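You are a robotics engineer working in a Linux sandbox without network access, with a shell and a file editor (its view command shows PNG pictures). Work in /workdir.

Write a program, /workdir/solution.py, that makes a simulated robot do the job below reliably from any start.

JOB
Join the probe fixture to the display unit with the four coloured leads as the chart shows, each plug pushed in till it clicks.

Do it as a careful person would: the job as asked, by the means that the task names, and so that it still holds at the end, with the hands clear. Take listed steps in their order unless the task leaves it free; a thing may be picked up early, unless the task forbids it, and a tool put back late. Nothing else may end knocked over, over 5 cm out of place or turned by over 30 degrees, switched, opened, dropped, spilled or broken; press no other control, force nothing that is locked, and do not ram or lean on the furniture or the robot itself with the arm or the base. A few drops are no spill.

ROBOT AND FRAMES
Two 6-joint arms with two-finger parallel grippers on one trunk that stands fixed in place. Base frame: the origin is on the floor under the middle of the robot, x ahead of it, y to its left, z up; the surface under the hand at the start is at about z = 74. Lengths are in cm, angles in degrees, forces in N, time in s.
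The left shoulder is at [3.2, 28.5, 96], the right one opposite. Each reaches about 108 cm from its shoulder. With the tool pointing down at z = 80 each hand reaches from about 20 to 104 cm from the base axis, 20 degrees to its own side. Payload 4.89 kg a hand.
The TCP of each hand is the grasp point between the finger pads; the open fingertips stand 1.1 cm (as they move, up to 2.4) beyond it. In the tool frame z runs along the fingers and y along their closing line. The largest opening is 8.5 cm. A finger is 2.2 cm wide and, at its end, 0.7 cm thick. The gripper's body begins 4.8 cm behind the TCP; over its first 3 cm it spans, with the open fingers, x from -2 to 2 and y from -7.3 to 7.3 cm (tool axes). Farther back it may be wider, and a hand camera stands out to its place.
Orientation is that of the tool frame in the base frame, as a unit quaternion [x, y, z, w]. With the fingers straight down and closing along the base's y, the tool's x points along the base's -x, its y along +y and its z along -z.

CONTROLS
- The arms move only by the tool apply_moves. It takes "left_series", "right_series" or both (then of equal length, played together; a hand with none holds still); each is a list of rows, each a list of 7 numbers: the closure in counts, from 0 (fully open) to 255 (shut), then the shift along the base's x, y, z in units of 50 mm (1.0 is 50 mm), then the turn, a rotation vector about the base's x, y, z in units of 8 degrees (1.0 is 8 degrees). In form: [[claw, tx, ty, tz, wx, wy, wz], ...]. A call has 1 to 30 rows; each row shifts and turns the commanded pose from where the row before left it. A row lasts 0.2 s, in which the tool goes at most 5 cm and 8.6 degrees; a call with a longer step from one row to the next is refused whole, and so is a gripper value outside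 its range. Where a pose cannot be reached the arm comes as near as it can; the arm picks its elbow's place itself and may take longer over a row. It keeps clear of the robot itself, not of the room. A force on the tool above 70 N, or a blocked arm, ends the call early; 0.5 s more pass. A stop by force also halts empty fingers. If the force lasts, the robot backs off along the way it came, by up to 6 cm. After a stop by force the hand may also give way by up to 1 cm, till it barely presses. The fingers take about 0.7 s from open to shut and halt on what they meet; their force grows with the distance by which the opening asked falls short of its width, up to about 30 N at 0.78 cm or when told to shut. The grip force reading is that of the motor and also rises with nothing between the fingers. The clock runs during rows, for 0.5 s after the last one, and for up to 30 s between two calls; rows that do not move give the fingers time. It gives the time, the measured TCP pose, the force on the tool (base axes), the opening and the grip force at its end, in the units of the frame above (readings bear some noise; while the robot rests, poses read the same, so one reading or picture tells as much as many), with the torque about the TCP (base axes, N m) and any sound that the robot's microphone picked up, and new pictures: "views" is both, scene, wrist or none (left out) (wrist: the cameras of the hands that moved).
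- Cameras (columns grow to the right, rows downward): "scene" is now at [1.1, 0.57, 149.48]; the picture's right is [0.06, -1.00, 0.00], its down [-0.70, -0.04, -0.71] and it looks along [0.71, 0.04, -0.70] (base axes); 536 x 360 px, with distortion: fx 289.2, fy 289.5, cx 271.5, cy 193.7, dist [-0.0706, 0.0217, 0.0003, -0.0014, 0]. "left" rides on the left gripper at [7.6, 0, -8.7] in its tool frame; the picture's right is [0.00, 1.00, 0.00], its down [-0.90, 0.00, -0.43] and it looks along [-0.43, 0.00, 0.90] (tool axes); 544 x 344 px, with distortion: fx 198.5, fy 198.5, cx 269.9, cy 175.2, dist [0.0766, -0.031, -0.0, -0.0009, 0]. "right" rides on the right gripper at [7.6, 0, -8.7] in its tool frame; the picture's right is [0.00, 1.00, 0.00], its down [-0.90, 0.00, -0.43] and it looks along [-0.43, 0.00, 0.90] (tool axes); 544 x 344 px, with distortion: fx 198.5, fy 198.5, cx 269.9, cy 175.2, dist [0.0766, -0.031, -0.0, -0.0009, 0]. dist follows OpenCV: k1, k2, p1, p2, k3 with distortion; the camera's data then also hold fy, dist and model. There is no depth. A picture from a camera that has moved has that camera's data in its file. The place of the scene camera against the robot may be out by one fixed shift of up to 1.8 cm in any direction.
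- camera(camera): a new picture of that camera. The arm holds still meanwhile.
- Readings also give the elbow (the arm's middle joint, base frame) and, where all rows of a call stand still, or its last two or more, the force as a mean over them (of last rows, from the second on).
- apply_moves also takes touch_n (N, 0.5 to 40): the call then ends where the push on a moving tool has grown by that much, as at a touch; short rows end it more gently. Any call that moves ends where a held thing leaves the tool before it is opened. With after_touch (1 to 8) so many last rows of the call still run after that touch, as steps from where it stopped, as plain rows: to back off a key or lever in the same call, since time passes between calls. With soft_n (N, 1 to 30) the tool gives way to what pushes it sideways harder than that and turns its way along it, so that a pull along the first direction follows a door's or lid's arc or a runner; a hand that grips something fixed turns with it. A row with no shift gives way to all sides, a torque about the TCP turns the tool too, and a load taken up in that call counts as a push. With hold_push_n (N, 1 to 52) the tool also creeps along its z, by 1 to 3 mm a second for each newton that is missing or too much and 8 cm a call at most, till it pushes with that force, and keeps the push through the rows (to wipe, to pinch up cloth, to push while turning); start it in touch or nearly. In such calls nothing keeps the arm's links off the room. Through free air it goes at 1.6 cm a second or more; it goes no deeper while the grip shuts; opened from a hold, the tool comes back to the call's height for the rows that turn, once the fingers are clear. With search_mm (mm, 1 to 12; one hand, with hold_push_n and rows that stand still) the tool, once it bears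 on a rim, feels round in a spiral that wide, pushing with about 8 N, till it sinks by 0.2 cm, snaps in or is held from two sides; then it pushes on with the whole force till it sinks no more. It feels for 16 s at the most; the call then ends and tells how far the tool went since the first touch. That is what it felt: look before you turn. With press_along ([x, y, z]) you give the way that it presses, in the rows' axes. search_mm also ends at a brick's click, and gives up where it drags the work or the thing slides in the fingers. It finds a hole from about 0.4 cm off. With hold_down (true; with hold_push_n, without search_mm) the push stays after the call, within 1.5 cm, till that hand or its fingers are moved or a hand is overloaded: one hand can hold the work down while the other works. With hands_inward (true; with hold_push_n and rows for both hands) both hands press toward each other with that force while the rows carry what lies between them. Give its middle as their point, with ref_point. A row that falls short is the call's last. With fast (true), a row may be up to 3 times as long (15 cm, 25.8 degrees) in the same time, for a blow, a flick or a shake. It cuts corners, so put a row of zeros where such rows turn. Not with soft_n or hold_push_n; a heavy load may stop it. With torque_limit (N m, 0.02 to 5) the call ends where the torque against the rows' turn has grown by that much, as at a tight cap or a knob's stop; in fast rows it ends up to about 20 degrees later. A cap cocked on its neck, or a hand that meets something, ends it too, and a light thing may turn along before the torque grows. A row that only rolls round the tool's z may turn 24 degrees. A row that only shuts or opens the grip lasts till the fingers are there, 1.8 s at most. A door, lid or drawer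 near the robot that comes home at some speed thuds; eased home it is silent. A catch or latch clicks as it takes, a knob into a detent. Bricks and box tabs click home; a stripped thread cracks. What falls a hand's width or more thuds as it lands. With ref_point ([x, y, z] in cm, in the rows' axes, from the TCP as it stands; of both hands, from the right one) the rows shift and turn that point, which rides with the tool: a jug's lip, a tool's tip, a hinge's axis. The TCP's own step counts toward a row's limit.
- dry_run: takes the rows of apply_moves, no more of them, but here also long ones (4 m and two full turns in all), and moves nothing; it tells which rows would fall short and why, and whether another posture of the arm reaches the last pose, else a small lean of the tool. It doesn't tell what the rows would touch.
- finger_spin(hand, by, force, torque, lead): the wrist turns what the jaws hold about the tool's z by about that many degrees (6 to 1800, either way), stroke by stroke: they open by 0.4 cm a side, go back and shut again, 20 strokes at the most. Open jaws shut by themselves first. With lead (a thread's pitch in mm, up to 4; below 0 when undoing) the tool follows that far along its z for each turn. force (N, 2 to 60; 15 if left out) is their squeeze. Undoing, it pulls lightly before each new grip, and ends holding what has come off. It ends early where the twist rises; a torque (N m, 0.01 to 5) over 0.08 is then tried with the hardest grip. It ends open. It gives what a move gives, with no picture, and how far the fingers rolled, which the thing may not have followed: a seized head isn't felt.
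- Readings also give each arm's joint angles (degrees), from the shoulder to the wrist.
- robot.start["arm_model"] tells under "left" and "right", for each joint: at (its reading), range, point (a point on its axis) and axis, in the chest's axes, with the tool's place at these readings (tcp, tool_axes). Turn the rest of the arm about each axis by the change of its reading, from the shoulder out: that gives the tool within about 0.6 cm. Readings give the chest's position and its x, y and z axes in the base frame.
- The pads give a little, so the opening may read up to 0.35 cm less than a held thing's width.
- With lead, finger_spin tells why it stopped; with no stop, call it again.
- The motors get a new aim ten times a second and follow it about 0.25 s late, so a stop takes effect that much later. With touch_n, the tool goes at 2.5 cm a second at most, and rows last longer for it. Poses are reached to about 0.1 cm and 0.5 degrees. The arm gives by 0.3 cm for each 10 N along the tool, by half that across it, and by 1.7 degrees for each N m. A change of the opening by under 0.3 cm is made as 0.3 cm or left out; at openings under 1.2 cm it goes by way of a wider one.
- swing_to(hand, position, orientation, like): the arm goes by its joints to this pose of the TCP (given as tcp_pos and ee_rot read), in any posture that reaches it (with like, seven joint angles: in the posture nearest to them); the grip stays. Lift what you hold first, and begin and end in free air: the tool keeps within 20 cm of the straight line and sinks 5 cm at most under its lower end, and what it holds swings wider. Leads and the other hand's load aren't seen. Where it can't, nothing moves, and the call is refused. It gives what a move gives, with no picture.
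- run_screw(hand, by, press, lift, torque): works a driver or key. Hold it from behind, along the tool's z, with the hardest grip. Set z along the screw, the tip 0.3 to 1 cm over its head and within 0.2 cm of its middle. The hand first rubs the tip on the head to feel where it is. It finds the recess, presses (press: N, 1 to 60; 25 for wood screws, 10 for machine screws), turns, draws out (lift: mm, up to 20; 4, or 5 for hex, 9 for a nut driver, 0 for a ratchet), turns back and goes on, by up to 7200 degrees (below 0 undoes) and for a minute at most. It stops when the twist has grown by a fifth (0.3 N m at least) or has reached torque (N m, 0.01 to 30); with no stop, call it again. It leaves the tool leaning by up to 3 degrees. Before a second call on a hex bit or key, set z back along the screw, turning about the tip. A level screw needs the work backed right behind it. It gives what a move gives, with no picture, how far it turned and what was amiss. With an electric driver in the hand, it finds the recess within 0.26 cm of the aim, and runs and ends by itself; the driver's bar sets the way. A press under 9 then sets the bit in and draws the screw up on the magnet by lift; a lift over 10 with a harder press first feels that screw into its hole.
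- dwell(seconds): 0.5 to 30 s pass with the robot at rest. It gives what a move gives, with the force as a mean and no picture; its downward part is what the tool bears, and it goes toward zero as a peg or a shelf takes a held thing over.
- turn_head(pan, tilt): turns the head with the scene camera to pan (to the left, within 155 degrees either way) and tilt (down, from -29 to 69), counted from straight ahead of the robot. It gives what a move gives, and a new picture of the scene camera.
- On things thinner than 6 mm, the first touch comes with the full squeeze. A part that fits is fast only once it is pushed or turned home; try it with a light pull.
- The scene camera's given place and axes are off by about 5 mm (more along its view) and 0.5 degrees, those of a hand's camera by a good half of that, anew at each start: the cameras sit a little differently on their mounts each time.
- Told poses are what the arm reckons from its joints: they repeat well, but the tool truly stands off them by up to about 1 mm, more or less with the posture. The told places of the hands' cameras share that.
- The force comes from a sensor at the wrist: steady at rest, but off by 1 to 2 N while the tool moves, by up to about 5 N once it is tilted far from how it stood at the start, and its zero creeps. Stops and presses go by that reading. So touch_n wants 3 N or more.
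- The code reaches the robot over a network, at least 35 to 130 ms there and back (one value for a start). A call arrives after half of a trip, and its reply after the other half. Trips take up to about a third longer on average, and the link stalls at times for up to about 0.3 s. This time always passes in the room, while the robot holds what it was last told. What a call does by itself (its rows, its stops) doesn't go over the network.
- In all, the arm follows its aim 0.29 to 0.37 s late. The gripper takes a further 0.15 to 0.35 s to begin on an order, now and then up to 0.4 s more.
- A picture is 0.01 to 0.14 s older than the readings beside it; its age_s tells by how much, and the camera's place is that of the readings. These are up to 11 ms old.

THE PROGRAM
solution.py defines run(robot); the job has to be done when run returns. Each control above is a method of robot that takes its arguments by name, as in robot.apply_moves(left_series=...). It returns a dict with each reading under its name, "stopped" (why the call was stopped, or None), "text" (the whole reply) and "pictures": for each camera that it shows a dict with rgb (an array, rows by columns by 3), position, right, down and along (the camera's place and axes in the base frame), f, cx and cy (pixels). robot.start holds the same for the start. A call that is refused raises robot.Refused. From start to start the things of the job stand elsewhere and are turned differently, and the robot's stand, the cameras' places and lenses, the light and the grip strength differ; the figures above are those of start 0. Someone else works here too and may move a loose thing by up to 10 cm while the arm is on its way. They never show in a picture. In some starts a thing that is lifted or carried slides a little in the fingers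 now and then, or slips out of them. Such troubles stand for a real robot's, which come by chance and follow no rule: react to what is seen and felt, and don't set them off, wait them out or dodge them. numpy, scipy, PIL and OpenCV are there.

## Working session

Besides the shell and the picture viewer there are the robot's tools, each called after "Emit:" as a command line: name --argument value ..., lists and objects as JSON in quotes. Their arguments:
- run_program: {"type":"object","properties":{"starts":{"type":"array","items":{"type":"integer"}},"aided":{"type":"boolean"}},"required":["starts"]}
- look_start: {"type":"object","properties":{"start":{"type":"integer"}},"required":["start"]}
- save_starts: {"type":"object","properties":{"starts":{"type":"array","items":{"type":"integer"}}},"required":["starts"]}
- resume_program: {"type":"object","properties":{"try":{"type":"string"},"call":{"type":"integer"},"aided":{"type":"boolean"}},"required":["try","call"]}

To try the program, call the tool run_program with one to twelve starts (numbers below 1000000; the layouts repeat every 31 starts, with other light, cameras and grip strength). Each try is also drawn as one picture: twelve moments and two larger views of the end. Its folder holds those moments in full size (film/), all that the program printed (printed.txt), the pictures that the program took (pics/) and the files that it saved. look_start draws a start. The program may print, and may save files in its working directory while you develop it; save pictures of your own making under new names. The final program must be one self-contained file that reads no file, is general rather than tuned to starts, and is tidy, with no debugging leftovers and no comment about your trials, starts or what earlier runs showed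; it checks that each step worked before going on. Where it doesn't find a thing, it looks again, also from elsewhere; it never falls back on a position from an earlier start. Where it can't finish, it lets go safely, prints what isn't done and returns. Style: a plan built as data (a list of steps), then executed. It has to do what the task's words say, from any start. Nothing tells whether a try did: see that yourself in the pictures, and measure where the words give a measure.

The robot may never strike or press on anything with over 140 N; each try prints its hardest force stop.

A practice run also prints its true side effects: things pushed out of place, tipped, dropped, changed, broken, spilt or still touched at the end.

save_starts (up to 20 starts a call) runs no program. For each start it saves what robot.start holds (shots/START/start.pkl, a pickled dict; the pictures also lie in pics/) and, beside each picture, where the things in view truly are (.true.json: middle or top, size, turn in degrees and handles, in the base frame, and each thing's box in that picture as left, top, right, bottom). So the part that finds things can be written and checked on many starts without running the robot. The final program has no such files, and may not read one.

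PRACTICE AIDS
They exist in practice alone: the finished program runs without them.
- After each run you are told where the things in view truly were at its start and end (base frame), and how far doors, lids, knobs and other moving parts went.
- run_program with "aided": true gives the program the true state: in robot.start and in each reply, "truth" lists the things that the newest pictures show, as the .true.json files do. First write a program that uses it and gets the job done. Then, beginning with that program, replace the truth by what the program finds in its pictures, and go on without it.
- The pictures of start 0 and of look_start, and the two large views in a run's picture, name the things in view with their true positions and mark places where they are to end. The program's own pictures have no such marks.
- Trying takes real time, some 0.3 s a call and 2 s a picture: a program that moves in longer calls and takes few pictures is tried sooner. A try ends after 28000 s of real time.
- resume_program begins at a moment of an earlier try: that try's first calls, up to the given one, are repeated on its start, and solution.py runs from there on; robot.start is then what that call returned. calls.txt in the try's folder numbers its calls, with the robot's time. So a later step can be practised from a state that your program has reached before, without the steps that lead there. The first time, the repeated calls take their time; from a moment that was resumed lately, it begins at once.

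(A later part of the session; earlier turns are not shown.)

```bash
cd /workdir && sed -n 1,310p dev/p6_job.py
```

```text
# ---------------------------------------------------------------- the job

UNIT_OF = {"left": "fixture", "right": "display"}
OPEN, STRADDLE, NARROW = 8.5, 2.8, 2.2      # openings: for looking, round a plug, and in tight places
GRIP_BACK = 0.4                 # the pads sit this far behind the barrel's centre
HOVER = 7.75                    # height over the bench from which a hand looks at a plug
LINE_UP = 3.7                   # distance from home at which plug and hole are looked at together
PROBE_BACK = 1.9                # distance from home at which the pin is clear of the panel
HANDS_APART = 31.0
# Where a pin is tried when it meets the panel, as (left, up) from the hole as seen.
PROBES = [[(0, 0), (0, -0.22), (0, 0.22)],
          [(0, 0), (0.22, -0.1), (-0.22, -0.1), (0.22, 0.15), (-0.22, 0.15)],
          [(0, 0), (0, -0.45), (0, 0.45), (0.45, 0), (-0.45, 0)]]


def other(hand):
    return HANDS[1 - HANDS.index(hand)]


class Grip(namedtuple("Grip", "colour offset lean")):
    """How a plug sits in a hand: its centre from the hold point (tool axes) and the lean that levels it."""

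    @staticmethod
    def of(plug, pose):
        return Grip(plug.colour, (plug.centre - pose.point) @ pose.axes, pose.lean - plug.pitch)

    @staticmethod
    def proper(colour):
        return Grip(colour, np.array([GRIP_BACK, 0, 0]) @ tool_axes(0, LEAN), LEAN)

    def sound(self):
        """Whether the pads cover enough of the barrel for a firm push, and leave enough of it to go home."""
        ahead, _, up = tool_axes(0, self.lean) @ self.offset
        return -0.3 < ahead < 1.4 and up > -0.6 and abs(self.lean - LEAN) < 18

    def plug(self, pose):
        return Plug(self.colour, pose.point + pose.axes @ self.offset, pose.heading, pose.lean - self.lean, pose.roll)

    def pose(self, centre, heading, roll=0.0):
        return Pose(centre - tool_axes(heading, self.lean, roll) @ self.offset, heading, self.lean, roll)


class Job:
    """What is known about the bench, and the steps that a plan is made of."""

    def __init__(self, robot):
        self.robot, self.hands = robot, Hands(robot)
        self.things = {}        # name: Thing, as best known
        self.glimpses = {}      # name: Thing, as the scene camera saw it
        self.sightings = {}     # unit name: [(view, hole pixels)]
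        self.doubted = set()    # hands whose unit has had to be sought again
        self.wiring = {}        # (colour, hand): number of the socket on that hand's unit
        self.seated = set()     # (colour, hand)
        self.held = {}          # hand: Grip
        self.left_at = {}       # (colour, hand): Plug, where it was when the fingers last opened
        self.goes = Counter()   # (colour, hand): goes at the plug since it was last held
        self.tries = Counter()  # colour: how often its lead was begun
        self.views = []         # of the bench, as last surveyed

    def unit(self, hand):
        return self.things[UNIT_OF[hand]]

    def socket(self, colour, hand):
        return self.unit(hand).sockets()[self.wiring[colour, hand]]

    def obstacles(self):
        return [*self.things.values(),
                *(Thing("seated plug", self.socket(colour, hand), self.unit(hand).heading) for colour, hand in self.seated)]

    # -- getting about

    def room(self, poses, opening):
        return clearance(poses, opening, self.obstacles()) if self.things else np.inf

    def route(self, hand, goal, start=None):
        """Poses that lead to the goal clear of the things: straight if it can be, else over or round them."""
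        start = start or self.hands.aim[hand]
        opening = max(self.hands.opening(hand), (255 - self.hands.closure[hand]) / 30)
        needed = min(2.5, self.room([start], opening) - 0.1, self.room([goal], opening) - 0.1)
        ways = []
        for lift, back in [(0, 0), (5, 0), (5, 5), (10, 5), (10, 10), (16, 8), (24, 12)]:
            height = max(start.point[2], goal.point[2], BENCH_Z + 4 + lift)
            via = [pose._replace(point=np.r_[pose.point[:2] - [back, 0], height]) for pose in (start, goal) if lift]
            poses = [start, *via, goal]
            room = self.room([a.blend(b, share) for a, b in zip(poses, poses[1:]) for share in np.linspace(0, 1, 14)], opening)
            if room >= needed:
                return poses[1:]
            ways.append((room, poses[1:]))
        return max(ways, key=lambda way: way[0])[1]

    def travel(self, hand, goal):
        self.make_way(hand, goal)
        self.hands.move(hand, *self.route(hand, goal))

    def make_way(self, hand, goal):
        """Sends the other hand aside if it is empty and too near this hand's goal."""
        idle = other(hand)
        if idle not in self.held and (goal.point - self.hands.aim[idle].point)[1] * SIDE[hand] < HANDS_APART - 4:
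            aside = self.station(idle)
            aside.point[1] = SIDE[idle] * max(aside.point[1] * SIDE[idle], goal.point[1] * SIDE[idle] + HANDS_APART + 4)
            self.hands.move(idle, *self.route(idle, aside))

    def station(self, hand):
        """Where a hand waits, with the bench in its camera's view."""
        units = np.array([self.unit(each).origin for each in HANDS])
        return Pose(np.array([units[:, 0].min() - 26, units[:, 1].mean() + 27 * SIDE[hand], BENCH_Z + 28]), 0.0, 10.0)

    def go_to_stations(self, hands=HANDS):
        self.hands.move_together({hand: self.route(hand, self.station(hand)) for hand in hands})

    def park(self):
        """Takes both hands out of the scene camera's way."""
        self.hands.move_together({hand: self.route(hand, Pose(np.array([38, 42 * SIDE[hand], BENCH_Z + 25]), 0.0, 0.0))
                                  for hand in HANDS})

    def try_look(self, hand, pose, margin=2.0):
        """The hand camera's uncorrected view from a pose, or None if the hand cannot get there."""
        if self.room([pose], OPEN) < margin or not self.hands.reaches(hand, *self.route(hand, pose)):
            return None
        self.hands.closure[hand] = closure_for(OPEN)
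        self.travel(hand, pose)
        return self.hands.look(hand, corrected=False)

    # -- finding out how things stand

    def find_things(self):
        """Finds the units and the chart with the scene camera; later on, follows those that have been moved."""
        self.park()
        pan, tilt = self.robot.start["head pan, tilt"]
        missing = ["fixture", "display", "chart"]
        for turn in (None, (0, 42), (pan + 18, tilt), (pan - 18, tilt)):
            if turn:
                self.robot.turn_head(pan=turn[0], tilt=turn[1])
            view = self.hands.look("scene")
            for thing in filter(None, [locate(view, name) for name in missing]):
                missing.remove(thing.name)
                earlier, known = self.glimpses.get(thing.name, thing), self.things.get(thing.name, thing)
                if known is thing or thing.offset_from(earlier) > 2.3:
                    note("PLACED", thing.name, thing.origin, thing.heading)
                    self.things[thing.name] = Thing(thing.name, known.origin + thing.origin - earlier.origin,
                                                    known.heading + thing.heading - earlier.heading)
                    self.glimpses[thing.name] = thing
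            if not missing:
                return
        raise Trouble("not found: " + ", ".join(missing))

    def measure_unit(self, hand):
        """Looks at the hand's unit from several sides, which gives its sockets and the camera's error."""
        name, seen = UNIT_OF[hand], []
        looks = [(0, 25, 29), (30, 22, 22), (0, 42, 21), (-30, 22, 22), (0, 0, 19), (0, 20, 18),
                 (15, 30, 26), (-15, 30, 26), (0, 10, 26), (45, 10, 24), (-45, 10, 24)]
        for turn, lean, distance in looks:
            unit = self.things[name]
            pose = looking_at(unit.point([0, 0, SOCKET_HEIGHT + 0.06 * distance]), unit.heading + turn, lean, distance)
            view = self.try_look(hand, pose, 2.0 if seen else 4.0)
            holes = view and find_sockets(view.shifted(self.hands.mount[hand]), unit, 1.5 if len(seen) > 1 else 4.0)
            note("look", name, turn, lean, distance, holes is not None)
            if holes is None:
                continue
            fitted, mount, misfit = fit_unit(unit, seen + [(view, holes)])
            note("  unit", fitted.origin, fitted.heading, mount, misfit)
            if misfit.max() < 1.5:
                seen.append((view, holes))
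                self.things[name], self.hands.mount[hand] = fitted, mount
            if len(seen) == 6:
                break
        if len(seen) < 3:
            raise Trouble(f"the sockets of the {name} were not found")
        self.sightings[name] = seen
        self.go_to_stations([hand])

    def read_chart(self):
        """Matches the chart's labels with those over the sockets."""
        chart = self.things["chart"]
        reader = "right" if chart.origin[1] < 0 else "left"
        for turn, lean, distance in ((0, 35, 36), (12, 28, 42), (-12, 42, 32), (0, 50, 40)):
            view = self.try_look(reader, looking_at(chart.point(on_chart([0], [22])[0]), chart.heading + turn, lean, distance), 3.0)
            if view is None:
                continue
            view = view.shifted(self.hands.mount[reader])
            self.things["chart"] = locate(view, "chart", chart) or chart
            rows = chart_rows(view, self.things["chart"])
            for end, hand in enumerate(HANDS if rows else ()):
                for sight, _ in reversed(self.sightings[UNIT_OF[hand]]):
                    labels = socket_labels(sight.shifted(self.hands.mount[hand]), self.unit(hand))
                    order = match_labels([rows[colour][end] for colour in COLOURS], labels)
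                    if order:
                        self.wiring.update({(colour, hand): k for colour, k in zip(COLOURS, order)})
                        break
            if len(self.wiring) == 2 * len(COLOURS):
                note("wiring", self.wiring)
                return
        raise Trouble("the chart could not be read")

    def survey(self):
        """Takes views of the bench from both stations."""
        self.hands.closure = {hand: closure_for(OPEN) for hand in HANDS}
        self.go_to_stations()
        self.views = [self.hands.look(hand) for hand in HANDS]

    def open_ends(self, colour):
        return [hand for hand in HANDS if (colour, hand) not in self.seated]

    def loose_plugs(self, colour, least_score=1.05):
        """The lead's plugs that were seen on the bench, the leftmost first."""
        found = [item for view in self.views for item in spot_plugs(view, colour, self.obstacles())]
        found = apart(sorted(found, key=lambda item: -item[0]))
        note("plugs", colour, *[x for score, plug in found[:4] for x in (score, plug.centre[:2], plug.heading)])
        plugs = [plug for score, plug in found[:len(self.open_ends(colour))] if score > least_score]
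        return sorted(plugs, key=lambda plug: -plug.centre[1])

    def lead_order(self):
        """The unfinished leads: those begun, then those with a cornered socket, then those that lie before the units."""
        middle = np.mean([self.unit(hand).point([-5, 0, 0]) for hand in HANDS], 0)

        def rank(colour):
            roll = max(abs(self.home(hand, Grip.proper(colour)).roll) for hand in self.open_ends(colour))
            distance = min([np.linalg.norm(plug.centre - middle) for plug in self.loose_plugs(colour)], default=np.inf)
            return self.tries[colour] // 3, not self.tries[colour], -max(roll, 20), distance

        return sorted(filter(self.open_ends, COLOURS), key=rank)

    def seek(self, colour):
        """The lead's loose plugs by the hand that is to take them; looks from more places while one is missing."""
        self.survey()
        further = [(hand, *offset) for offset in ((6, -17, 0), (16, 8, 0), (12, 4, -50)) for hand in HANDS]
        while len(plugs := self.loose_plugs(colour, 1.05 if further else 0.85)) < len(self.open_ends(colour)):
            if not further:
                self.draw_out_hidden(colour, plugs)
                raise Trouble(f"a {colour} plug was not found")
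            hand, ahead, outward, heading = further.pop(0)
            pose = self.station(hand).moved(ahead, outward * SIDE[hand], -5)._replace(heading=heading * SIDE[hand], lean=0.0)
            if view := self.try_look(hand, pose):
                self.views.append(view.shifted(self.hands.mount[hand]))
        return dict(zip(self.open_ends(colour), plugs))

    def draw_out_hidden(self, colour, seen):
        """Tows a plug that is not in sight away from where it was left."""
        for hand in self.open_ends(colour):
            plug = self.left_at.get((colour, hand))
            if plug and all(np.linalg.norm(plug.centre - each.centre) > 8 for each in seen):
                self.draw_cord(hand, colour, plug)

    def unit_viewpoint(self, hand):
        """A pose from which the hand's camera sees all sockets of its unit, with or without a plug in the fingers."""
        unit = self.unit(hand)
        poses = [Pose(unit.point([-5.5 - back, 0, SOCKET_HEIGHT + 8 + back]), unit.heading) for back in range(5)]
        return max(poses, key=lambda pose: min(self.room([pose], STRADDLE), 2.0))

    def check_unit(self, hand):
        """Sees from the unit's viewpoint whether it has shifted, and follows it.

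        Returns the colours whose sockets are seen empty, and how far each plug that is seen in its socket stands out.
        """
        colours = sorted(COLOURS, key=lambda colour: self.wiring[colour, hand])
        filled = np.array([(colour, hand) in self.seated for colour in colours])
        count, unit, holes, plugs = follow_unit(self.hands.look(hand), self.unit(hand), colours, filled)
        if count < (2 if hand in self.doubted else len(colours)):
            self.doubted.add(hand)
            raise Trouble(f"the {unit.name} is not where it was")
        if unit.offset_from(self.unit(hand)) > 0.3:
            note("UNIT MOVED", unit.origin, unit.heading)
            self.things[unit.name] = unit
        stand_out = {colour: -ahead for colour, ahead in zip(colours, unit.local(plugs)[:, 0]) if -1.6 < ahead < 0.35}
        open_holes = np.linalg.norm(holes - unit.sockets(), axis=1) < 0.4
        return [colour for colour, seen in zip(colours, open_holes) if seen and colour not in stand_out], stand_out

    # -- taking plugs and laying them down

    def can_grasp(self, hand, grasp, opening=STRADDLE):
        above = grasp.withdrawn(2.5).at_height(BENCH_Z + HOVER)
        way = [grasp, grasp.withdrawn(2.5), grasp.withdrawn(2.5).blend(above, 0.5), above]
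        return abs(grasp.heading) < 140 and self.room(way, opening) > 0.4 and self.hands.reaches(hand, above, grasp)

    def grasp_for(self, hand, plug):
        """The proper grasp where there is room for it, else the least awkward one; None if there is none."""
        tilts = [(0, LEAN, 0), (180, 10, 0), (0, 0, 0), (180, 0, 0)]
        tilts += [(flip, 0, side * roll) for roll in (8, 15, 22) for flip in (0, 180) for side in (1, -1)]
        for flip, lean, roll in tilts:
            grasp = Pose(plug.point(-GRIP_BACK if lean == LEAN else 0), wrap(plug.heading + flip), lean, roll)
            lowest = (grasp.point + hand_outline(2 * BARREL_RADIUS + 0.3) @ grasp.axes.T)[:, 2].min()
            grasp = grasp.at_height(BENCH_Z + BARREL_RADIUS) if lean == LEAN else grasp.withdrawn(max(BENCH_Z - lowest, -0.15))
            if self.can_grasp(hand, grasp, NARROW if roll else STRADDLE):
                return grasp
        return None

    def hover(self, hand, grasp):
        self.hands.closure[hand] = closure_for(NARROW if grasp.roll else STRADDLE)
        self.travel(hand, grasp.withdrawn(2.5 if grasp.roll else 0).at_height(BENCH_Z + HOVER))

    def approach(self, hand, plug):
        """Brings the hand over the plug, following it if it has been moved; returns it and the view from there."""
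        for _ in range(4):
            grasp = self.grasp_for(hand, plug)
            if grasp is None:
                return plug, None
            self.hover(hand, grasp)
            view = self.hands.look(hand)
            earlier, plug = plug, self.plug_in_view(view, plug)
            if np.linalg.norm(plug.centre - earlier.centre) < 1.5 and abs(wrap(plug.heading - earlier.heading)) < 15:
                return plug, view
        raise Trouble(f"the {plug.colour} plug does not stay in place")

    def plug_in_view(self, view, plug):
        found = [(score - 0.03 * np.linalg.norm(seen.centre - plug.centre), seen)
                 for score, seen in spot_plugs(view, plug.colour, self.obstacles())]
        score, seen = max(found, key=lambda item: item[0], default=(0, None))
        if score < 0.8:
```

```bash
cd /workdir && sed -n 311,620p dev/p6_job.py; cat dev/dbg.py dev/ex7.py
```

```text
            raise Trouble(f"the {plug.colour} plug is not where it was seen")
        fitted, misfit = fit_plug(view, seen, (0.5, 0.5, 0.03, 8, 1))
        note("hover", score, seen.centre, seen.heading, "fit", fitted.centre, fitted.heading, misfit, "true", TRUE(self.robot, fitted))
        return (fitted if misfit < 0.3 else seen)._replace(pitch=0.0)

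    def pinch(self, hand, grasp, opening):
        """Lowers the fingers gently to the grasp and shuts them, unless they come down on something."""
        self.hands.closure[hand] = closure_for(opening)
        above = grasp.withdrawn(2.5) if grasp.roll else grasp.moved(up=2.5)
        self.hands.move(hand, *self.route(hand, above.at_height(max(BENCH_Z + HOVER, above.point[2] + 2))), above, stride=2.5)
        stopped = self.hands.play({hand: [grasp]}, stride=0.3, touch_n=8 if grasp.roll else 4.5)
        if self.hands.pose(hand).point[2] < grasp.point[2] + 0.45:
            self.hands.grip(hand, 0)
        note("pinch", hand, bool(stopped), grasp, self.hands.pose(hand).point - grasp.point, self.hands.opening(hand), self.hands.force(hand))

    def holds_plug(self, hand):
        return abs(self.hands.opening(hand) - 2 * BARREL_RADIUS + 0.08) < 0.22

    def take(self, hand, plug):
        """Takes a plug ready for plugging in and returns True, or else does what will make that easier.

        The first two goes clear other cords away, the third tries narrow fingers, the fourth tows the plug elsewhere.
        """
        end = plug.colour, hand
        go = self.goes[end] % 4
        self.goes[end] += 1
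        plug, view = self.approach(hand, plug) if go < 3 else (plug, None)
        grasp = view and self.grasp_for(hand, plug)
        if grasp is None:
            self.draw_cord(hand, plug.colour, plug)
            return False
        if go < 2 and (cords := cords_beside(view, plug, 0.8 * go)):
            colour, spot = cords.popitem()
            self.draw_cord(hand, colour, plug, heading_of(spot - plug.point(-0.6)))
            return False
        proper = grasp.lean == LEAN
        if not proper:
            self.let_go()
        self.pinch(hand, grasp, NARROW if grasp.roll or go == 2 else STRADDLE)
        if not self.holds_plug(hand):
            self.release(hand)
            raise Trouble(f"the {plug.colour} plug was not caught")
        self.goes[end] = 0
        pose = self.hands.pose(hand)
        self.held[hand] = Grip.of(plug._replace(heading=pose.heading), pose)
        if not proper:
            self.lay_down(hand, wrap(plug.heading - pose.heading))
        return proper

    def draw_cord(self, hand, colour, plug, heading=None):
        """Takes a cord near a plug, if it can, and draws it with this heading, or else so as to tow the plug clear."""
        self.let_go()
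        poses = [looking_at(plug.centre - [back, 0, 0], 0.0, 0.0, 26 + back) for back in (0, 4, 8, 12)]
        view = next(filter(None, (self.try_look(hand, pose) for pose in poses)), None)
        stretches = view and cord_stretches(view.shifted(self.hands.mount[hand]), colour, plug, 22 if heading is None else 12)
        grasps = (Pose(np.r_[point[:2], BENCH_Z + 0.3], along, 0.0) for point, along in (stretches or [])[:600:3])
        grasp = next((grasp for grasp in grasps if self.can_grasp(hand, grasp)), None)
        if grasp is None:
            note("no stretch", colour)
            return
        if heading is None:
            heading = heading_of(level(heading_of(grasp.point - plug.centre)) + level(180.0) * (self.room([grasp], STRADDLE) < 10))
        goals = [grasp._replace(point=grasp.point + length * level(heading + turn)) for length in (6, 3) for turn in (0, 40, -40)]
        goal = max(goals, key=lambda goal: min(1.0, self.room([goal], STRADDLE)))
        self.hover(hand, grasp)
        self.pinch(hand, grasp, STRADDLE)
        note("draw", colour, grasp, goal)
        self.hands.play({hand: [grasp.moved(up=2), goal.moved(up=2), goal.moved(up=0.6)]}, stride=1.0, touch_n=6)
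        self.release(hand)

    def free_spot(self, hand, twist):
        """The nearest pose that puts the held plug on open bench; twist is the plug's heading less the hand's."""
        grip, pose = self.held[hand], self.hands.aim[hand]
        heading = np.clip(wrap(pose.heading + twist), -100, 100)
        steps = np.arange(-18, 18.1)
        spots = np.r_[pose.point[:2], BENCH_Z + BARREL_RADIUS] + lattice(steps, steps, [0])
        footprint = lattice(np.arange(-3, 3.1, 0.6), np.arange(-2.7, 2.8, 0.3), [-0.5])
        score = open_bench(self.views, grip.colour, place(footprint, spots, np.full(len(spots), heading))).mean(1)
        score += 0.3 * open_bench(self.views, grip.colour, spots[:, None] + lattice([-6, 6], [-6, 6], [0])).mean(1)
        score -= 0.008 * np.linalg.norm(spots - pose.point, axis=1)
        if (grip.colour, other(hand)) in self.seated:
            score -= np.linalg.norm(spots - self.socket(grip.colour, other(hand)), axis=1) > CORD_LENGTH - 12
        elif other(hand) in self.held:
            gaps = spots - self.hands.aim[other(hand)].point
            score -= (np.linalg.norm(gaps, axis=1) > CORD_LENGTH - 4) | (gaps[:, 1] * SIDE[hand] < HANDS_APART - 4)
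        spots = spots[np.argsort(-score)]
        spot = next((spot for spot in spots if self.room([Pose(spot, heading)], STRADDLE) > 2.0), spots[0])
        return grip.pose(spot + 0.1 * UP, wrap(heading - twist))

    def lay_down(self, hand, twist=0.0):
        """Sets the held plug down on open bench and lets go."""
        if self.hands.opening(hand) > 0.3:
            self.hands.relax(hand)
            pose, spot = self.hands.aim[hand], self.free_spot(hand, twist)
            note("lay down", hand, spot)
            self.make_way(hand, spot)
            lifted = pose.at_height(max(pose.point[2] + 1, BENCH_Z + 5))
            self.hands.play({hand: [lifted, *self.route(hand, spot.at_height(lifted.point[2]), lifted)]}, stride=2.0, touch_n=10)
            self.hands.play({hand: [self.hands.aim[hand].at_height(spot.point[2])]}, stride=0.4, touch_n=4.5)
        self.release(hand)

    def release(self, hand):
        """Opens the fingers a little and draws them up."""
        self.hands.relax(hand)
        self.hands.grip(hand, NARROW if abs(self.hands.aim[hand].roll) > 10 else STRADDLE)
        if grip := self.held.pop(hand, None):
            self.left_at[grip.colour, hand] = grip.plug(self.hands.pose(hand))
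        pose = self.hands.aim[hand].withdrawn(3)
        self.hands.move(hand, pose, pose.moved(up=4), stride=2.0)

    def let_go(self):
        for hand in list(self.held):
            if self.hands.aim[hand].point[2] < BENCH_Z + 2:
                self.release(hand)
            else:
                self.lay_down(hand)

    # -- plugging in

    def home(self, hand, grip=None):
        """The hand's pose with its plug right in, rolled about the plug where a neighbour is in the way."""
        grip, unit = grip or self.held[hand], self.unit(hand)
        centre = self.socket(grip.colour, hand) - BARREL_HALF * level(unit.heading)
        others = [thing for thing in self.obstacles() if thing is not unit]

        def room(roll):
            pose = Grip.proper(grip.colour).pose(centre, unit.heading, roll)
            return min(1.0, clearance([pose, pose.moved(-PROBE_BACK)], NARROW, others)) - 0.015 * abs(roll)

        return grip.pose(centre, unit.heading, max(range(-48, 49, 6), key=room))

    def line_up_pose(self, hand):
        """A little before the socket, and to one side if it is in a corner."""
        home = self.home(hand)
        poses = [home.moved(-LINE_UP, side) for side in (0, 0.5, -0.5, 1, -1, 1.5, -1.5)]
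        return max(poses, key=lambda pose: min(1.0, self.room([pose], NARROW)))

    def carry(self, plan):
        """Moves held plugs along the routes that plan() gives, stopping if a cord snags.

        A hand that has lost its plug goes back to its station, and the other goes on.
        """
        while True:
            if lost := [hand for hand in self.held if self.hands.opening(hand) < 0.8]:
                note("LOST", lost)
                for hand in lost:
                    self.release(hand)
                self.go_to_stations(lost)
            routes = plan()
            stopped = routes and self.hands.play(routes, stride=2.0, touch_n=10)
            if all(self.hands.opening(hand) >= 0.8 for hand in self.held):
                if stopped:
                    raise Trouble("a cord snagged")
                return

    def carry_to(self, hand, *goals):
        """Takes one held plug through these poses; returns whether it is still held."""
        self.make_way(hand, goals[-1])
        self.carry(lambda: {hand: [*self.route(hand, goals[0]), *goals[1:]]} if hand in self.held else {})
        return hand in self.held

    def routes_to_units(self):
        """For the held plugs: up from the bench and before their units, the right hand waiting aside."""
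        goals, routes = {hand: self.unit_viewpoint(hand) for hand in self.held}, {}
        if len(goals) == 2:
            leftmost = min(goals["left"].point[1], self.home("left").moved(-6).point[1])
            goals["right"] = goals["right"].moved(-4, min(0, leftmost - HANDS_APART - goals["right"].point[1]), -4)
            while self.room([goals["right"]], STRADDLE) < 5:
                goals["right"] = goals["right"].moved(-1)
        for hand, goal in goals.items():
            self.make_way(hand, goal)
            pose = self.hands.aim[hand]
            lifted = pose.moved(-2).at_height(BENCH_Z + 7) if pose.point[2] < BENCH_Z + 6 else pose
            way = self.route(hand, goal, lifted)
            routes[hand] = [lifted, *(way if len(way) > 1 else [lifted, goal, goal])]
        return routes

    def line_up(self, hand):
        """Sees how the plug sits in the fingers and where its hole is; returns the pose with the plug home."""
        view, pose, unit = self.hands.look(hand), self.hands.pose(hand), self.unit(hand)
        colour = self.held[hand].colour
        plug = fit_plug_ends(view, self.held[hand].plug(pose), (0.25, 0.1, 0.13, 8))
        if plug is None or not Grip.of(plug, pose).sound():
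            note("grip bad", plug, TRUE(self.robot, self.held[hand].plug(pose), pose))
            raise Trouble(f"the {colour} plug has slid in the fingers")
        self.held[hand] = Grip.of(plug, pose)
        note("grip", hand, tool_axes(0, pose.lean) @ self.held[hand].offset, plug.pitch, "true", TRUE(self.robot, plug, pose))
        offset = SOCKET_OFFSETS[self.wiring[colour, hand]]
        holes = [hole for _, hole in holes_in(view, unit, offset, offset, 0.5) if np.linalg.norm(hole - self.socket(colour, hand)) < 0.6]
        note("hole", *[unit.local(hole) - [0, offset, SOCKET_HEIGHT] for hole in holes])
        home = self.home(hand)
        return home._replace(point=home.point + holes[0] - self.socket(colour, hand)) if holes else home

    @contextmanager
    def unit_steadied(self, hand):
        """The display unit is light, so the other hand holds it down while a plug is pushed into it."""
        helper, unit, press = other(hand), self.unit(hand), None
        if unit.name == "display" and helper not in self.held:
            top = unit.point([8, 5 * SIDE[helper], OUTLINES["display"][-1][2][1] + 1.2])
            poses = [Pose(top, unit.heading - turn * SIDE[helper], lean) for turn, lean in ((65, 45), (50, 45), (35, 50))]
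            press = next((pose for pose in poses if self.hands.reaches(helper, *self.route(helper, pose.moved(up=4)), pose)), None)
        if press is None:
            yield
            return
        try:
            self.hands.closure[helper] = closure_for(0)
            self.hands.move(helper, *self.route(helper, press.moved(up=4)), press, stride=3.0)
            self.hands.play({helper: [press]}, rest=9, hold_push_n=22, press_along=[0, 0, -1], hold_down=True)
            note("steady", self.hands.pose(helper), self.hands.force(helper))
            yield
        finally:
            note("steady end", self.hands.pose(helper), self.hands.force(helper))
            self.hands.aim[helper] = self.hands.pose(helper)
            self.hands.move(helper, press.moved(up=4), *self.route(helper, self.station(helper), press.moved(up=4)))

    def push_home(self, hand, home):
        """Pushes in stages, harder as long as the pin goes on in; returns whether the plug clicked."""
        for depth, force, needed in ((-0.4, 13, -1.0), (1.2, 23, -0.65), (2.0, 33, np.inf)):
            self.hands.play({hand: [home.moved(depth)]}, stride=0.15, touch_n=force)
            reached = (self.hands.pose(hand).point - home.point) @ level(home.heading)
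            note("push", hand, force, reached, self.hands.force(hand), self.hands.opening(hand), Thing("", home.point, home.heading).local(self.hands.pose(hand).point)[1:])
            if self.hands.heard("snap"):
                return True
            if reached < needed or not self.holds_plug(hand):
                return False

    def plug_in(self, hand):
        """From just before the socket: feels the pin into the hole, pushes till it clicks, and lets go."""
        colour = self.held[hand].colour
        with self.unit_steadied(hand):
            for probes in PROBES:
                self.hands.move(hand, self.line_up_pose(hand), stride=1.0)
                home = self.line_up(hand)
                for left, up in probes:
                    aim = home.moved(0, left, up)
                    note("probe", hand, colour, left, up)
                    self.hands.move(hand, aim.moved(-PROBE_BACK), stride=1.0)
                    self.hands.trim(hand)
                    if self.push_home(hand, aim):
                        self.seated.add((colour, hand))
                        self.release(hand)
                        return
                    self.hands.move(hand, aim.moved(-PROBE_BACK), stride=0.5)
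                    if not self.holds_plug(hand):
                        raise Trouble(f"the {colour} plug was lost at its socket")
            self.hands.move(hand, self.line_up_pose(hand), stride=1.0)
        raise Trouble(f"the {colour} plug did not go into its socket")

    def deliver(self, hand):
        """Brings the held plug to its socket and plugs it in, unless it slips away."""
        if self.carry_to(hand, self.unit_viewpoint(hand)):
            self.check_unit(hand)
            before = self.line_up_pose(hand)
            if self.carry_to(hand, before.withdrawn(4), before):
                self.plug_in(hand)
                self.go_to_stations([hand])

    def join(self, colour):
        """Plugs in the loose ends of a lead, holding both at once where it can so that neither swings about."""
        self.tries[colour] += 1
        for _ in range(7):
            plugs = self.seek(colour)
            for hand in sorted(plugs, key=lambda hand: getattr(self.grasp_for(hand, plugs[hand]), "lean", None) == LEAN):
                crowded = self.held and (plugs[hand].centre - self.hands.aim[other(hand)].point)[1] * SIDE[hand] < HANDS_APART
                if crowded or not self.take(hand, plugs[hand]):
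                    break
            self.carry(self.routes_to_units)
            for hand in HANDS:
                if hand in self.held:
                    self.deliver(hand)
            if not self.open_ends(colour):
                return
        raise Trouble(f"the {colour} lead is not plugged in")

    def check_plugs(self, hand):
        """Looks at the plugs in the hand's unit: notes those that have come out, and plugs in those that hang loose."""
        self.hands.closure[hand] = closure_for(OPEN)
        self.travel(hand, self.unit_viewpoint(hand))
        empty, stand_out = self.check_unit(hand)
        note("check", hand, empty, {colour: round(float(out), 2) for colour, out in stand_out.items()})
        self.seated -= {(colour, hand) for colour in COLOURS if colour in empty or stand_out.get(colour, 0) > 0.3}
        for colour, out in stand_out.items():
            if (colour, hand) not in self.seated:
                self.held[hand] = Grip.proper(colour)
                grasp = self.home(hand).moved(-out)
                self.pinch(hand, grasp, NARROW if grasp.roll else STRADDLE)
                if self.holds_plug(hand):
                    self.plug_in(hand)
                else:
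                    self.release(hand)
        self.go_to_stations([hand])

    def stand_clear(self):
        """Lets go of whatever is held and draws both hands back from the work."""
        self.let_go()
        for hand in HANDS:
            self.hands.aim[hand] = self.hands.pose(hand)
            if self.hands.aim[hand].point[2] < BENCH_Z + HOVER - 1:
                self.release(hand)
        self.go_to_stations() if len(self.sightings) == len(HANDS) else self.park()


import sys, time, pickle
_T = [None]; LIMIT = 750
def note(*a):
    def f(x):
        if isinstance(x, Pose): return 'Pose(%s h%.1f l%.1f r%.1f)' % (np.round(x.point, 2), x.heading, x.lean, x.roll)
        if isinstance(x, (float, np.floating)): return '%.2f' % x
        if isinstance(x, np.ndarray): return np.array2string(np.round(x.astype(float), 2), suppress_small=True, max_line_width=200)
        return str(x)
    line = ' '.join(map(f, a))
    if _T[0] is None: print(line)
    else:
        with open('log.txt', 'a') as o: o.write('%s %s\n' % (_T[0](), line))


class Spy:
    """Development wrapper: logs times, picture numbers and (if aided) the truth."""
    def __init__(s, robot):
        s.r, s.start, s.t, s.n, s.truth, s.calls = robot, robot.start, robot.start.get('t', 0), 0, {}, 0
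        _T[0] = lambda: '%5.1f #%d' % (s.t, s.n)
    def __getattr__(s, name):
        if name == 'Refused': return s.r.Refused
        def call(**a):
            if s.t > LIMIT: raise TimeoutError
            r = getattr(s.r, name)(**a)
            s.t = r.get('t', s.t); s.n += 1
            if r.get('truth'):
                s.last_truth = r['truth']
                for t in r['truth']: s.truth[t['name']] = t
            for l in r.get('text', '').split('\n'):
                if l.startswith(('heard', 'stopped')) or 'out of reach' in l: note('   |', 'touch' if 'as much as was asked' in l else l[:200])
            return r
        return call


def TRUE(robot, plug, pose=None):
    ts = [t for t in getattr(robot, 'last_truth', []) if t['name'] == plug.colour + ' plug']
    if not ts: return None
    t = min(ts, key=lambda t: np.linalg.norm(np.array(t['centre']) - plug.centre))
    if pose is None: return (t['centre'], round(wrap(2 * (t['yaw'] + 90)) / 2), t.get('tilt'))
    return (np.round(np.array([level(pose.heading), level(pose.heading + 90), UP]) @ (np.array(t['centre']) - pose.point), 2).tolist(), t.get('tilt'))


_run, _read = run, Job.read_chart
def _rc(job):
    _read(job)
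    for n,key,d in (('fixture','probe fixture',10),('display','display unit',6.5),('chart','wiring chart',9.65)):
        t=job.robot.truth.get(key); u=job.things[n]
        if t:
            hd=wrap(2*(t['yaw']+90))/2; o=np.array([*t['centre'][:2],74])-d*level(hd)
            note('TRUE',n,o,hd,'err',Thing(n,o,hd).local(u.origin),u.heading-hd)
    pickle.dump(dict(things={n:(u.origin,u.heading) for n,u in job.things.items()},mount=job.hands.mount,truth=job.robot.truth),open('state.pkl','wb'))
Job.read_chart=_rc
def run(robot):
    try: _run(Spy(robot))
    except TimeoutError: print('TIME')
```

```bash
cd /workdir && mkdir -p dev/old && cp dev/p[0-9]_*.py dev/old/ && cat dev/p[0-9]_*.py | grep -v -E '^\s*(if "fall short" in reply\["text"\]: )?note\(' > solution.py && python -m py_compile solution.py && python -m pyflakes solution.py; grep -n -E 'note|TRUE' solution.py; wc -l solution.py; awk 'length>120{print FILENAME":"FNR": "length}' solution.py | wc -l; awk 'length>120{print FNR": "$0}' solution.py
```

```text
1358:        """Looks at the plugs in the hand's unit: notes those that have come out, and plugs in those that hang loose."""
1430 solution.py
29
208:             nearest = np.minimum(nearest, np.linalg.norm(np.maximum(outside, 0), axis=-1) + np.minimum(outside.max(-1), 0))
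237:         poses = [*near.origin[:2], near.heading] + lattice(np.arange(-5, 5.1), np.arange(-5, 5.1), np.arange(-15, 16, 5))
284:     holes = sorted(holes_in(view, unit, SOCKET_OFFSETS[0], SOCKET_OFFSETS[-1], reach), key=lambda hole: -unit.local(hole[1])[1])
385:                 count = max(count, int(np.ceil(max(np.linalg.norm(end.point - now[hand].point) / stride, turn / swing))))
556:     rim = view.project(np.concatenate([plug.point(ahead) + radius * circle @ plug.axes[:, 1:].T for ahead, radius in rings]))
563: BARREL = [(-BARREL_HALF, 0.65), (0.1 - BARREL_HALF, BARREL_RADIUS), (BARREL_HALF - 0.1, BARREL_RADIUS), (BARREL_HALF, 0.65)]
645:         return np.r_[(view.project(plug.centre + marks @ plug.axes.T) - seen).ravel() / [0.7, 0.7, 2.0, 0.7], x / doubts]
655:         near = [hole for _, hole in holes_in(view, unit, offset, offset, 1.4) if np.abs(unit.local(hole) - unit.local(socket)).max() < 1.5]
658:         if plug := fit_plug_ends(view, Plug(colour, socket - BARREL_HALF * level(unit.heading), unit.heading), (1.0, 0.8, 0.02, 3)):
699:     maps = [np.maximum(bare_bench(tones(view)), cv2.dilate(ramp(colour_share(tones(view), colour), 0.1, 0.3), np.ones((5, 5))))
708:     covered = {colour: view.sample(colour_share(tones(view), colour), spots) > 0.5 for colour in COLOURS if colour != plug.colour}
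725:              * view.sample(bare, place(lattice([-1.2, 0, 1.2], [-2.0, -1.4, -0.8, 0.8, 1.4, 2.0], [0]), origins, headings)).mean(1) ** 2)
789:     orders = sorted(itertools.permutations(range(len(labels))), key=lambda order: -likeness[range(len(order)), order].sum())
861:                 *(Thing("seated plug", self.socket(colour, hand), self.unit(hand).heading) for colour, hand in self.seated)]
878:             room = self.room([a.blend(b, share) for a, b in zip(poses, poses[1:]) for share in np.linspace(0, 1, 14)], opening)
967:             view = self.try_look(reader, looking_at(chart.point(on_chart([0], [22])[0]), chart.heading + turn, lean, distance), 3.0)
1001:         """The unfinished leads: those begun, then those with a cornered socket, then those that lie before the units."""
1020:             pose = self.station(hand).moved(ahead, outward * SIDE[hand], -5)._replace(heading=heading * SIDE[hand], lean=0.0)
1069:             grasp = grasp.at_height(BENCH_Z + BARREL_RADIUS) if lean == LEAN else grasp.withdrawn(max(BENCH_Z - lowest, -0.15))
1104:         self.hands.move(hand, *self.route(hand, above.at_height(max(BENCH_Z + HOVER, above.point[2] + 2))), above, stride=2.5)
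1148:         stretches = view and cord_stretches(view.shifted(self.hands.mount[hand]), colour, plug, 22 if heading is None else 12)
1154:             heading = heading_of(level(heading_of(grasp.point - plug.centre)) + level(180.0) * (self.room([grasp], STRADDLE) < 10))
1155:         goals = [grasp._replace(point=grasp.point + length * level(heading + turn)) for length in (6, 3) for turn in (0, 40, -40)]
1188:             self.hands.play({hand: [lifted, *self.route(hand, spot.at_height(lifted.point[2]), lifted)]}, stride=2.0, touch_n=10)
1276:         holes = [hole for _, hole in holes_in(view, unit, offset, offset, 0.5) if np.linalg.norm(hole - self.socket(colour, hand)) < 0.6]
1286:             poses = [Pose(top, unit.heading - turn * SIDE[helper], lean) for turn, lean in ((65, 45), (50, 45), (35, 50))]
1287:             press = next((pose for pose in poses if self.hands.reaches(helper, *self.route(helper, pose.moved(up=4)), pose)), None)
1345:             for hand in sorted(plugs, key=lambda hand: getattr(self.grasp_for(hand, plugs[hand]), "lean", None) == LEAN):
1346:                 crowded = self.held and (plugs[hand].centre - self.hands.aim[other(hand)].point)[1] * SIDE[hand] < HANDS_APART
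python3.13: No module named pyflakes
```

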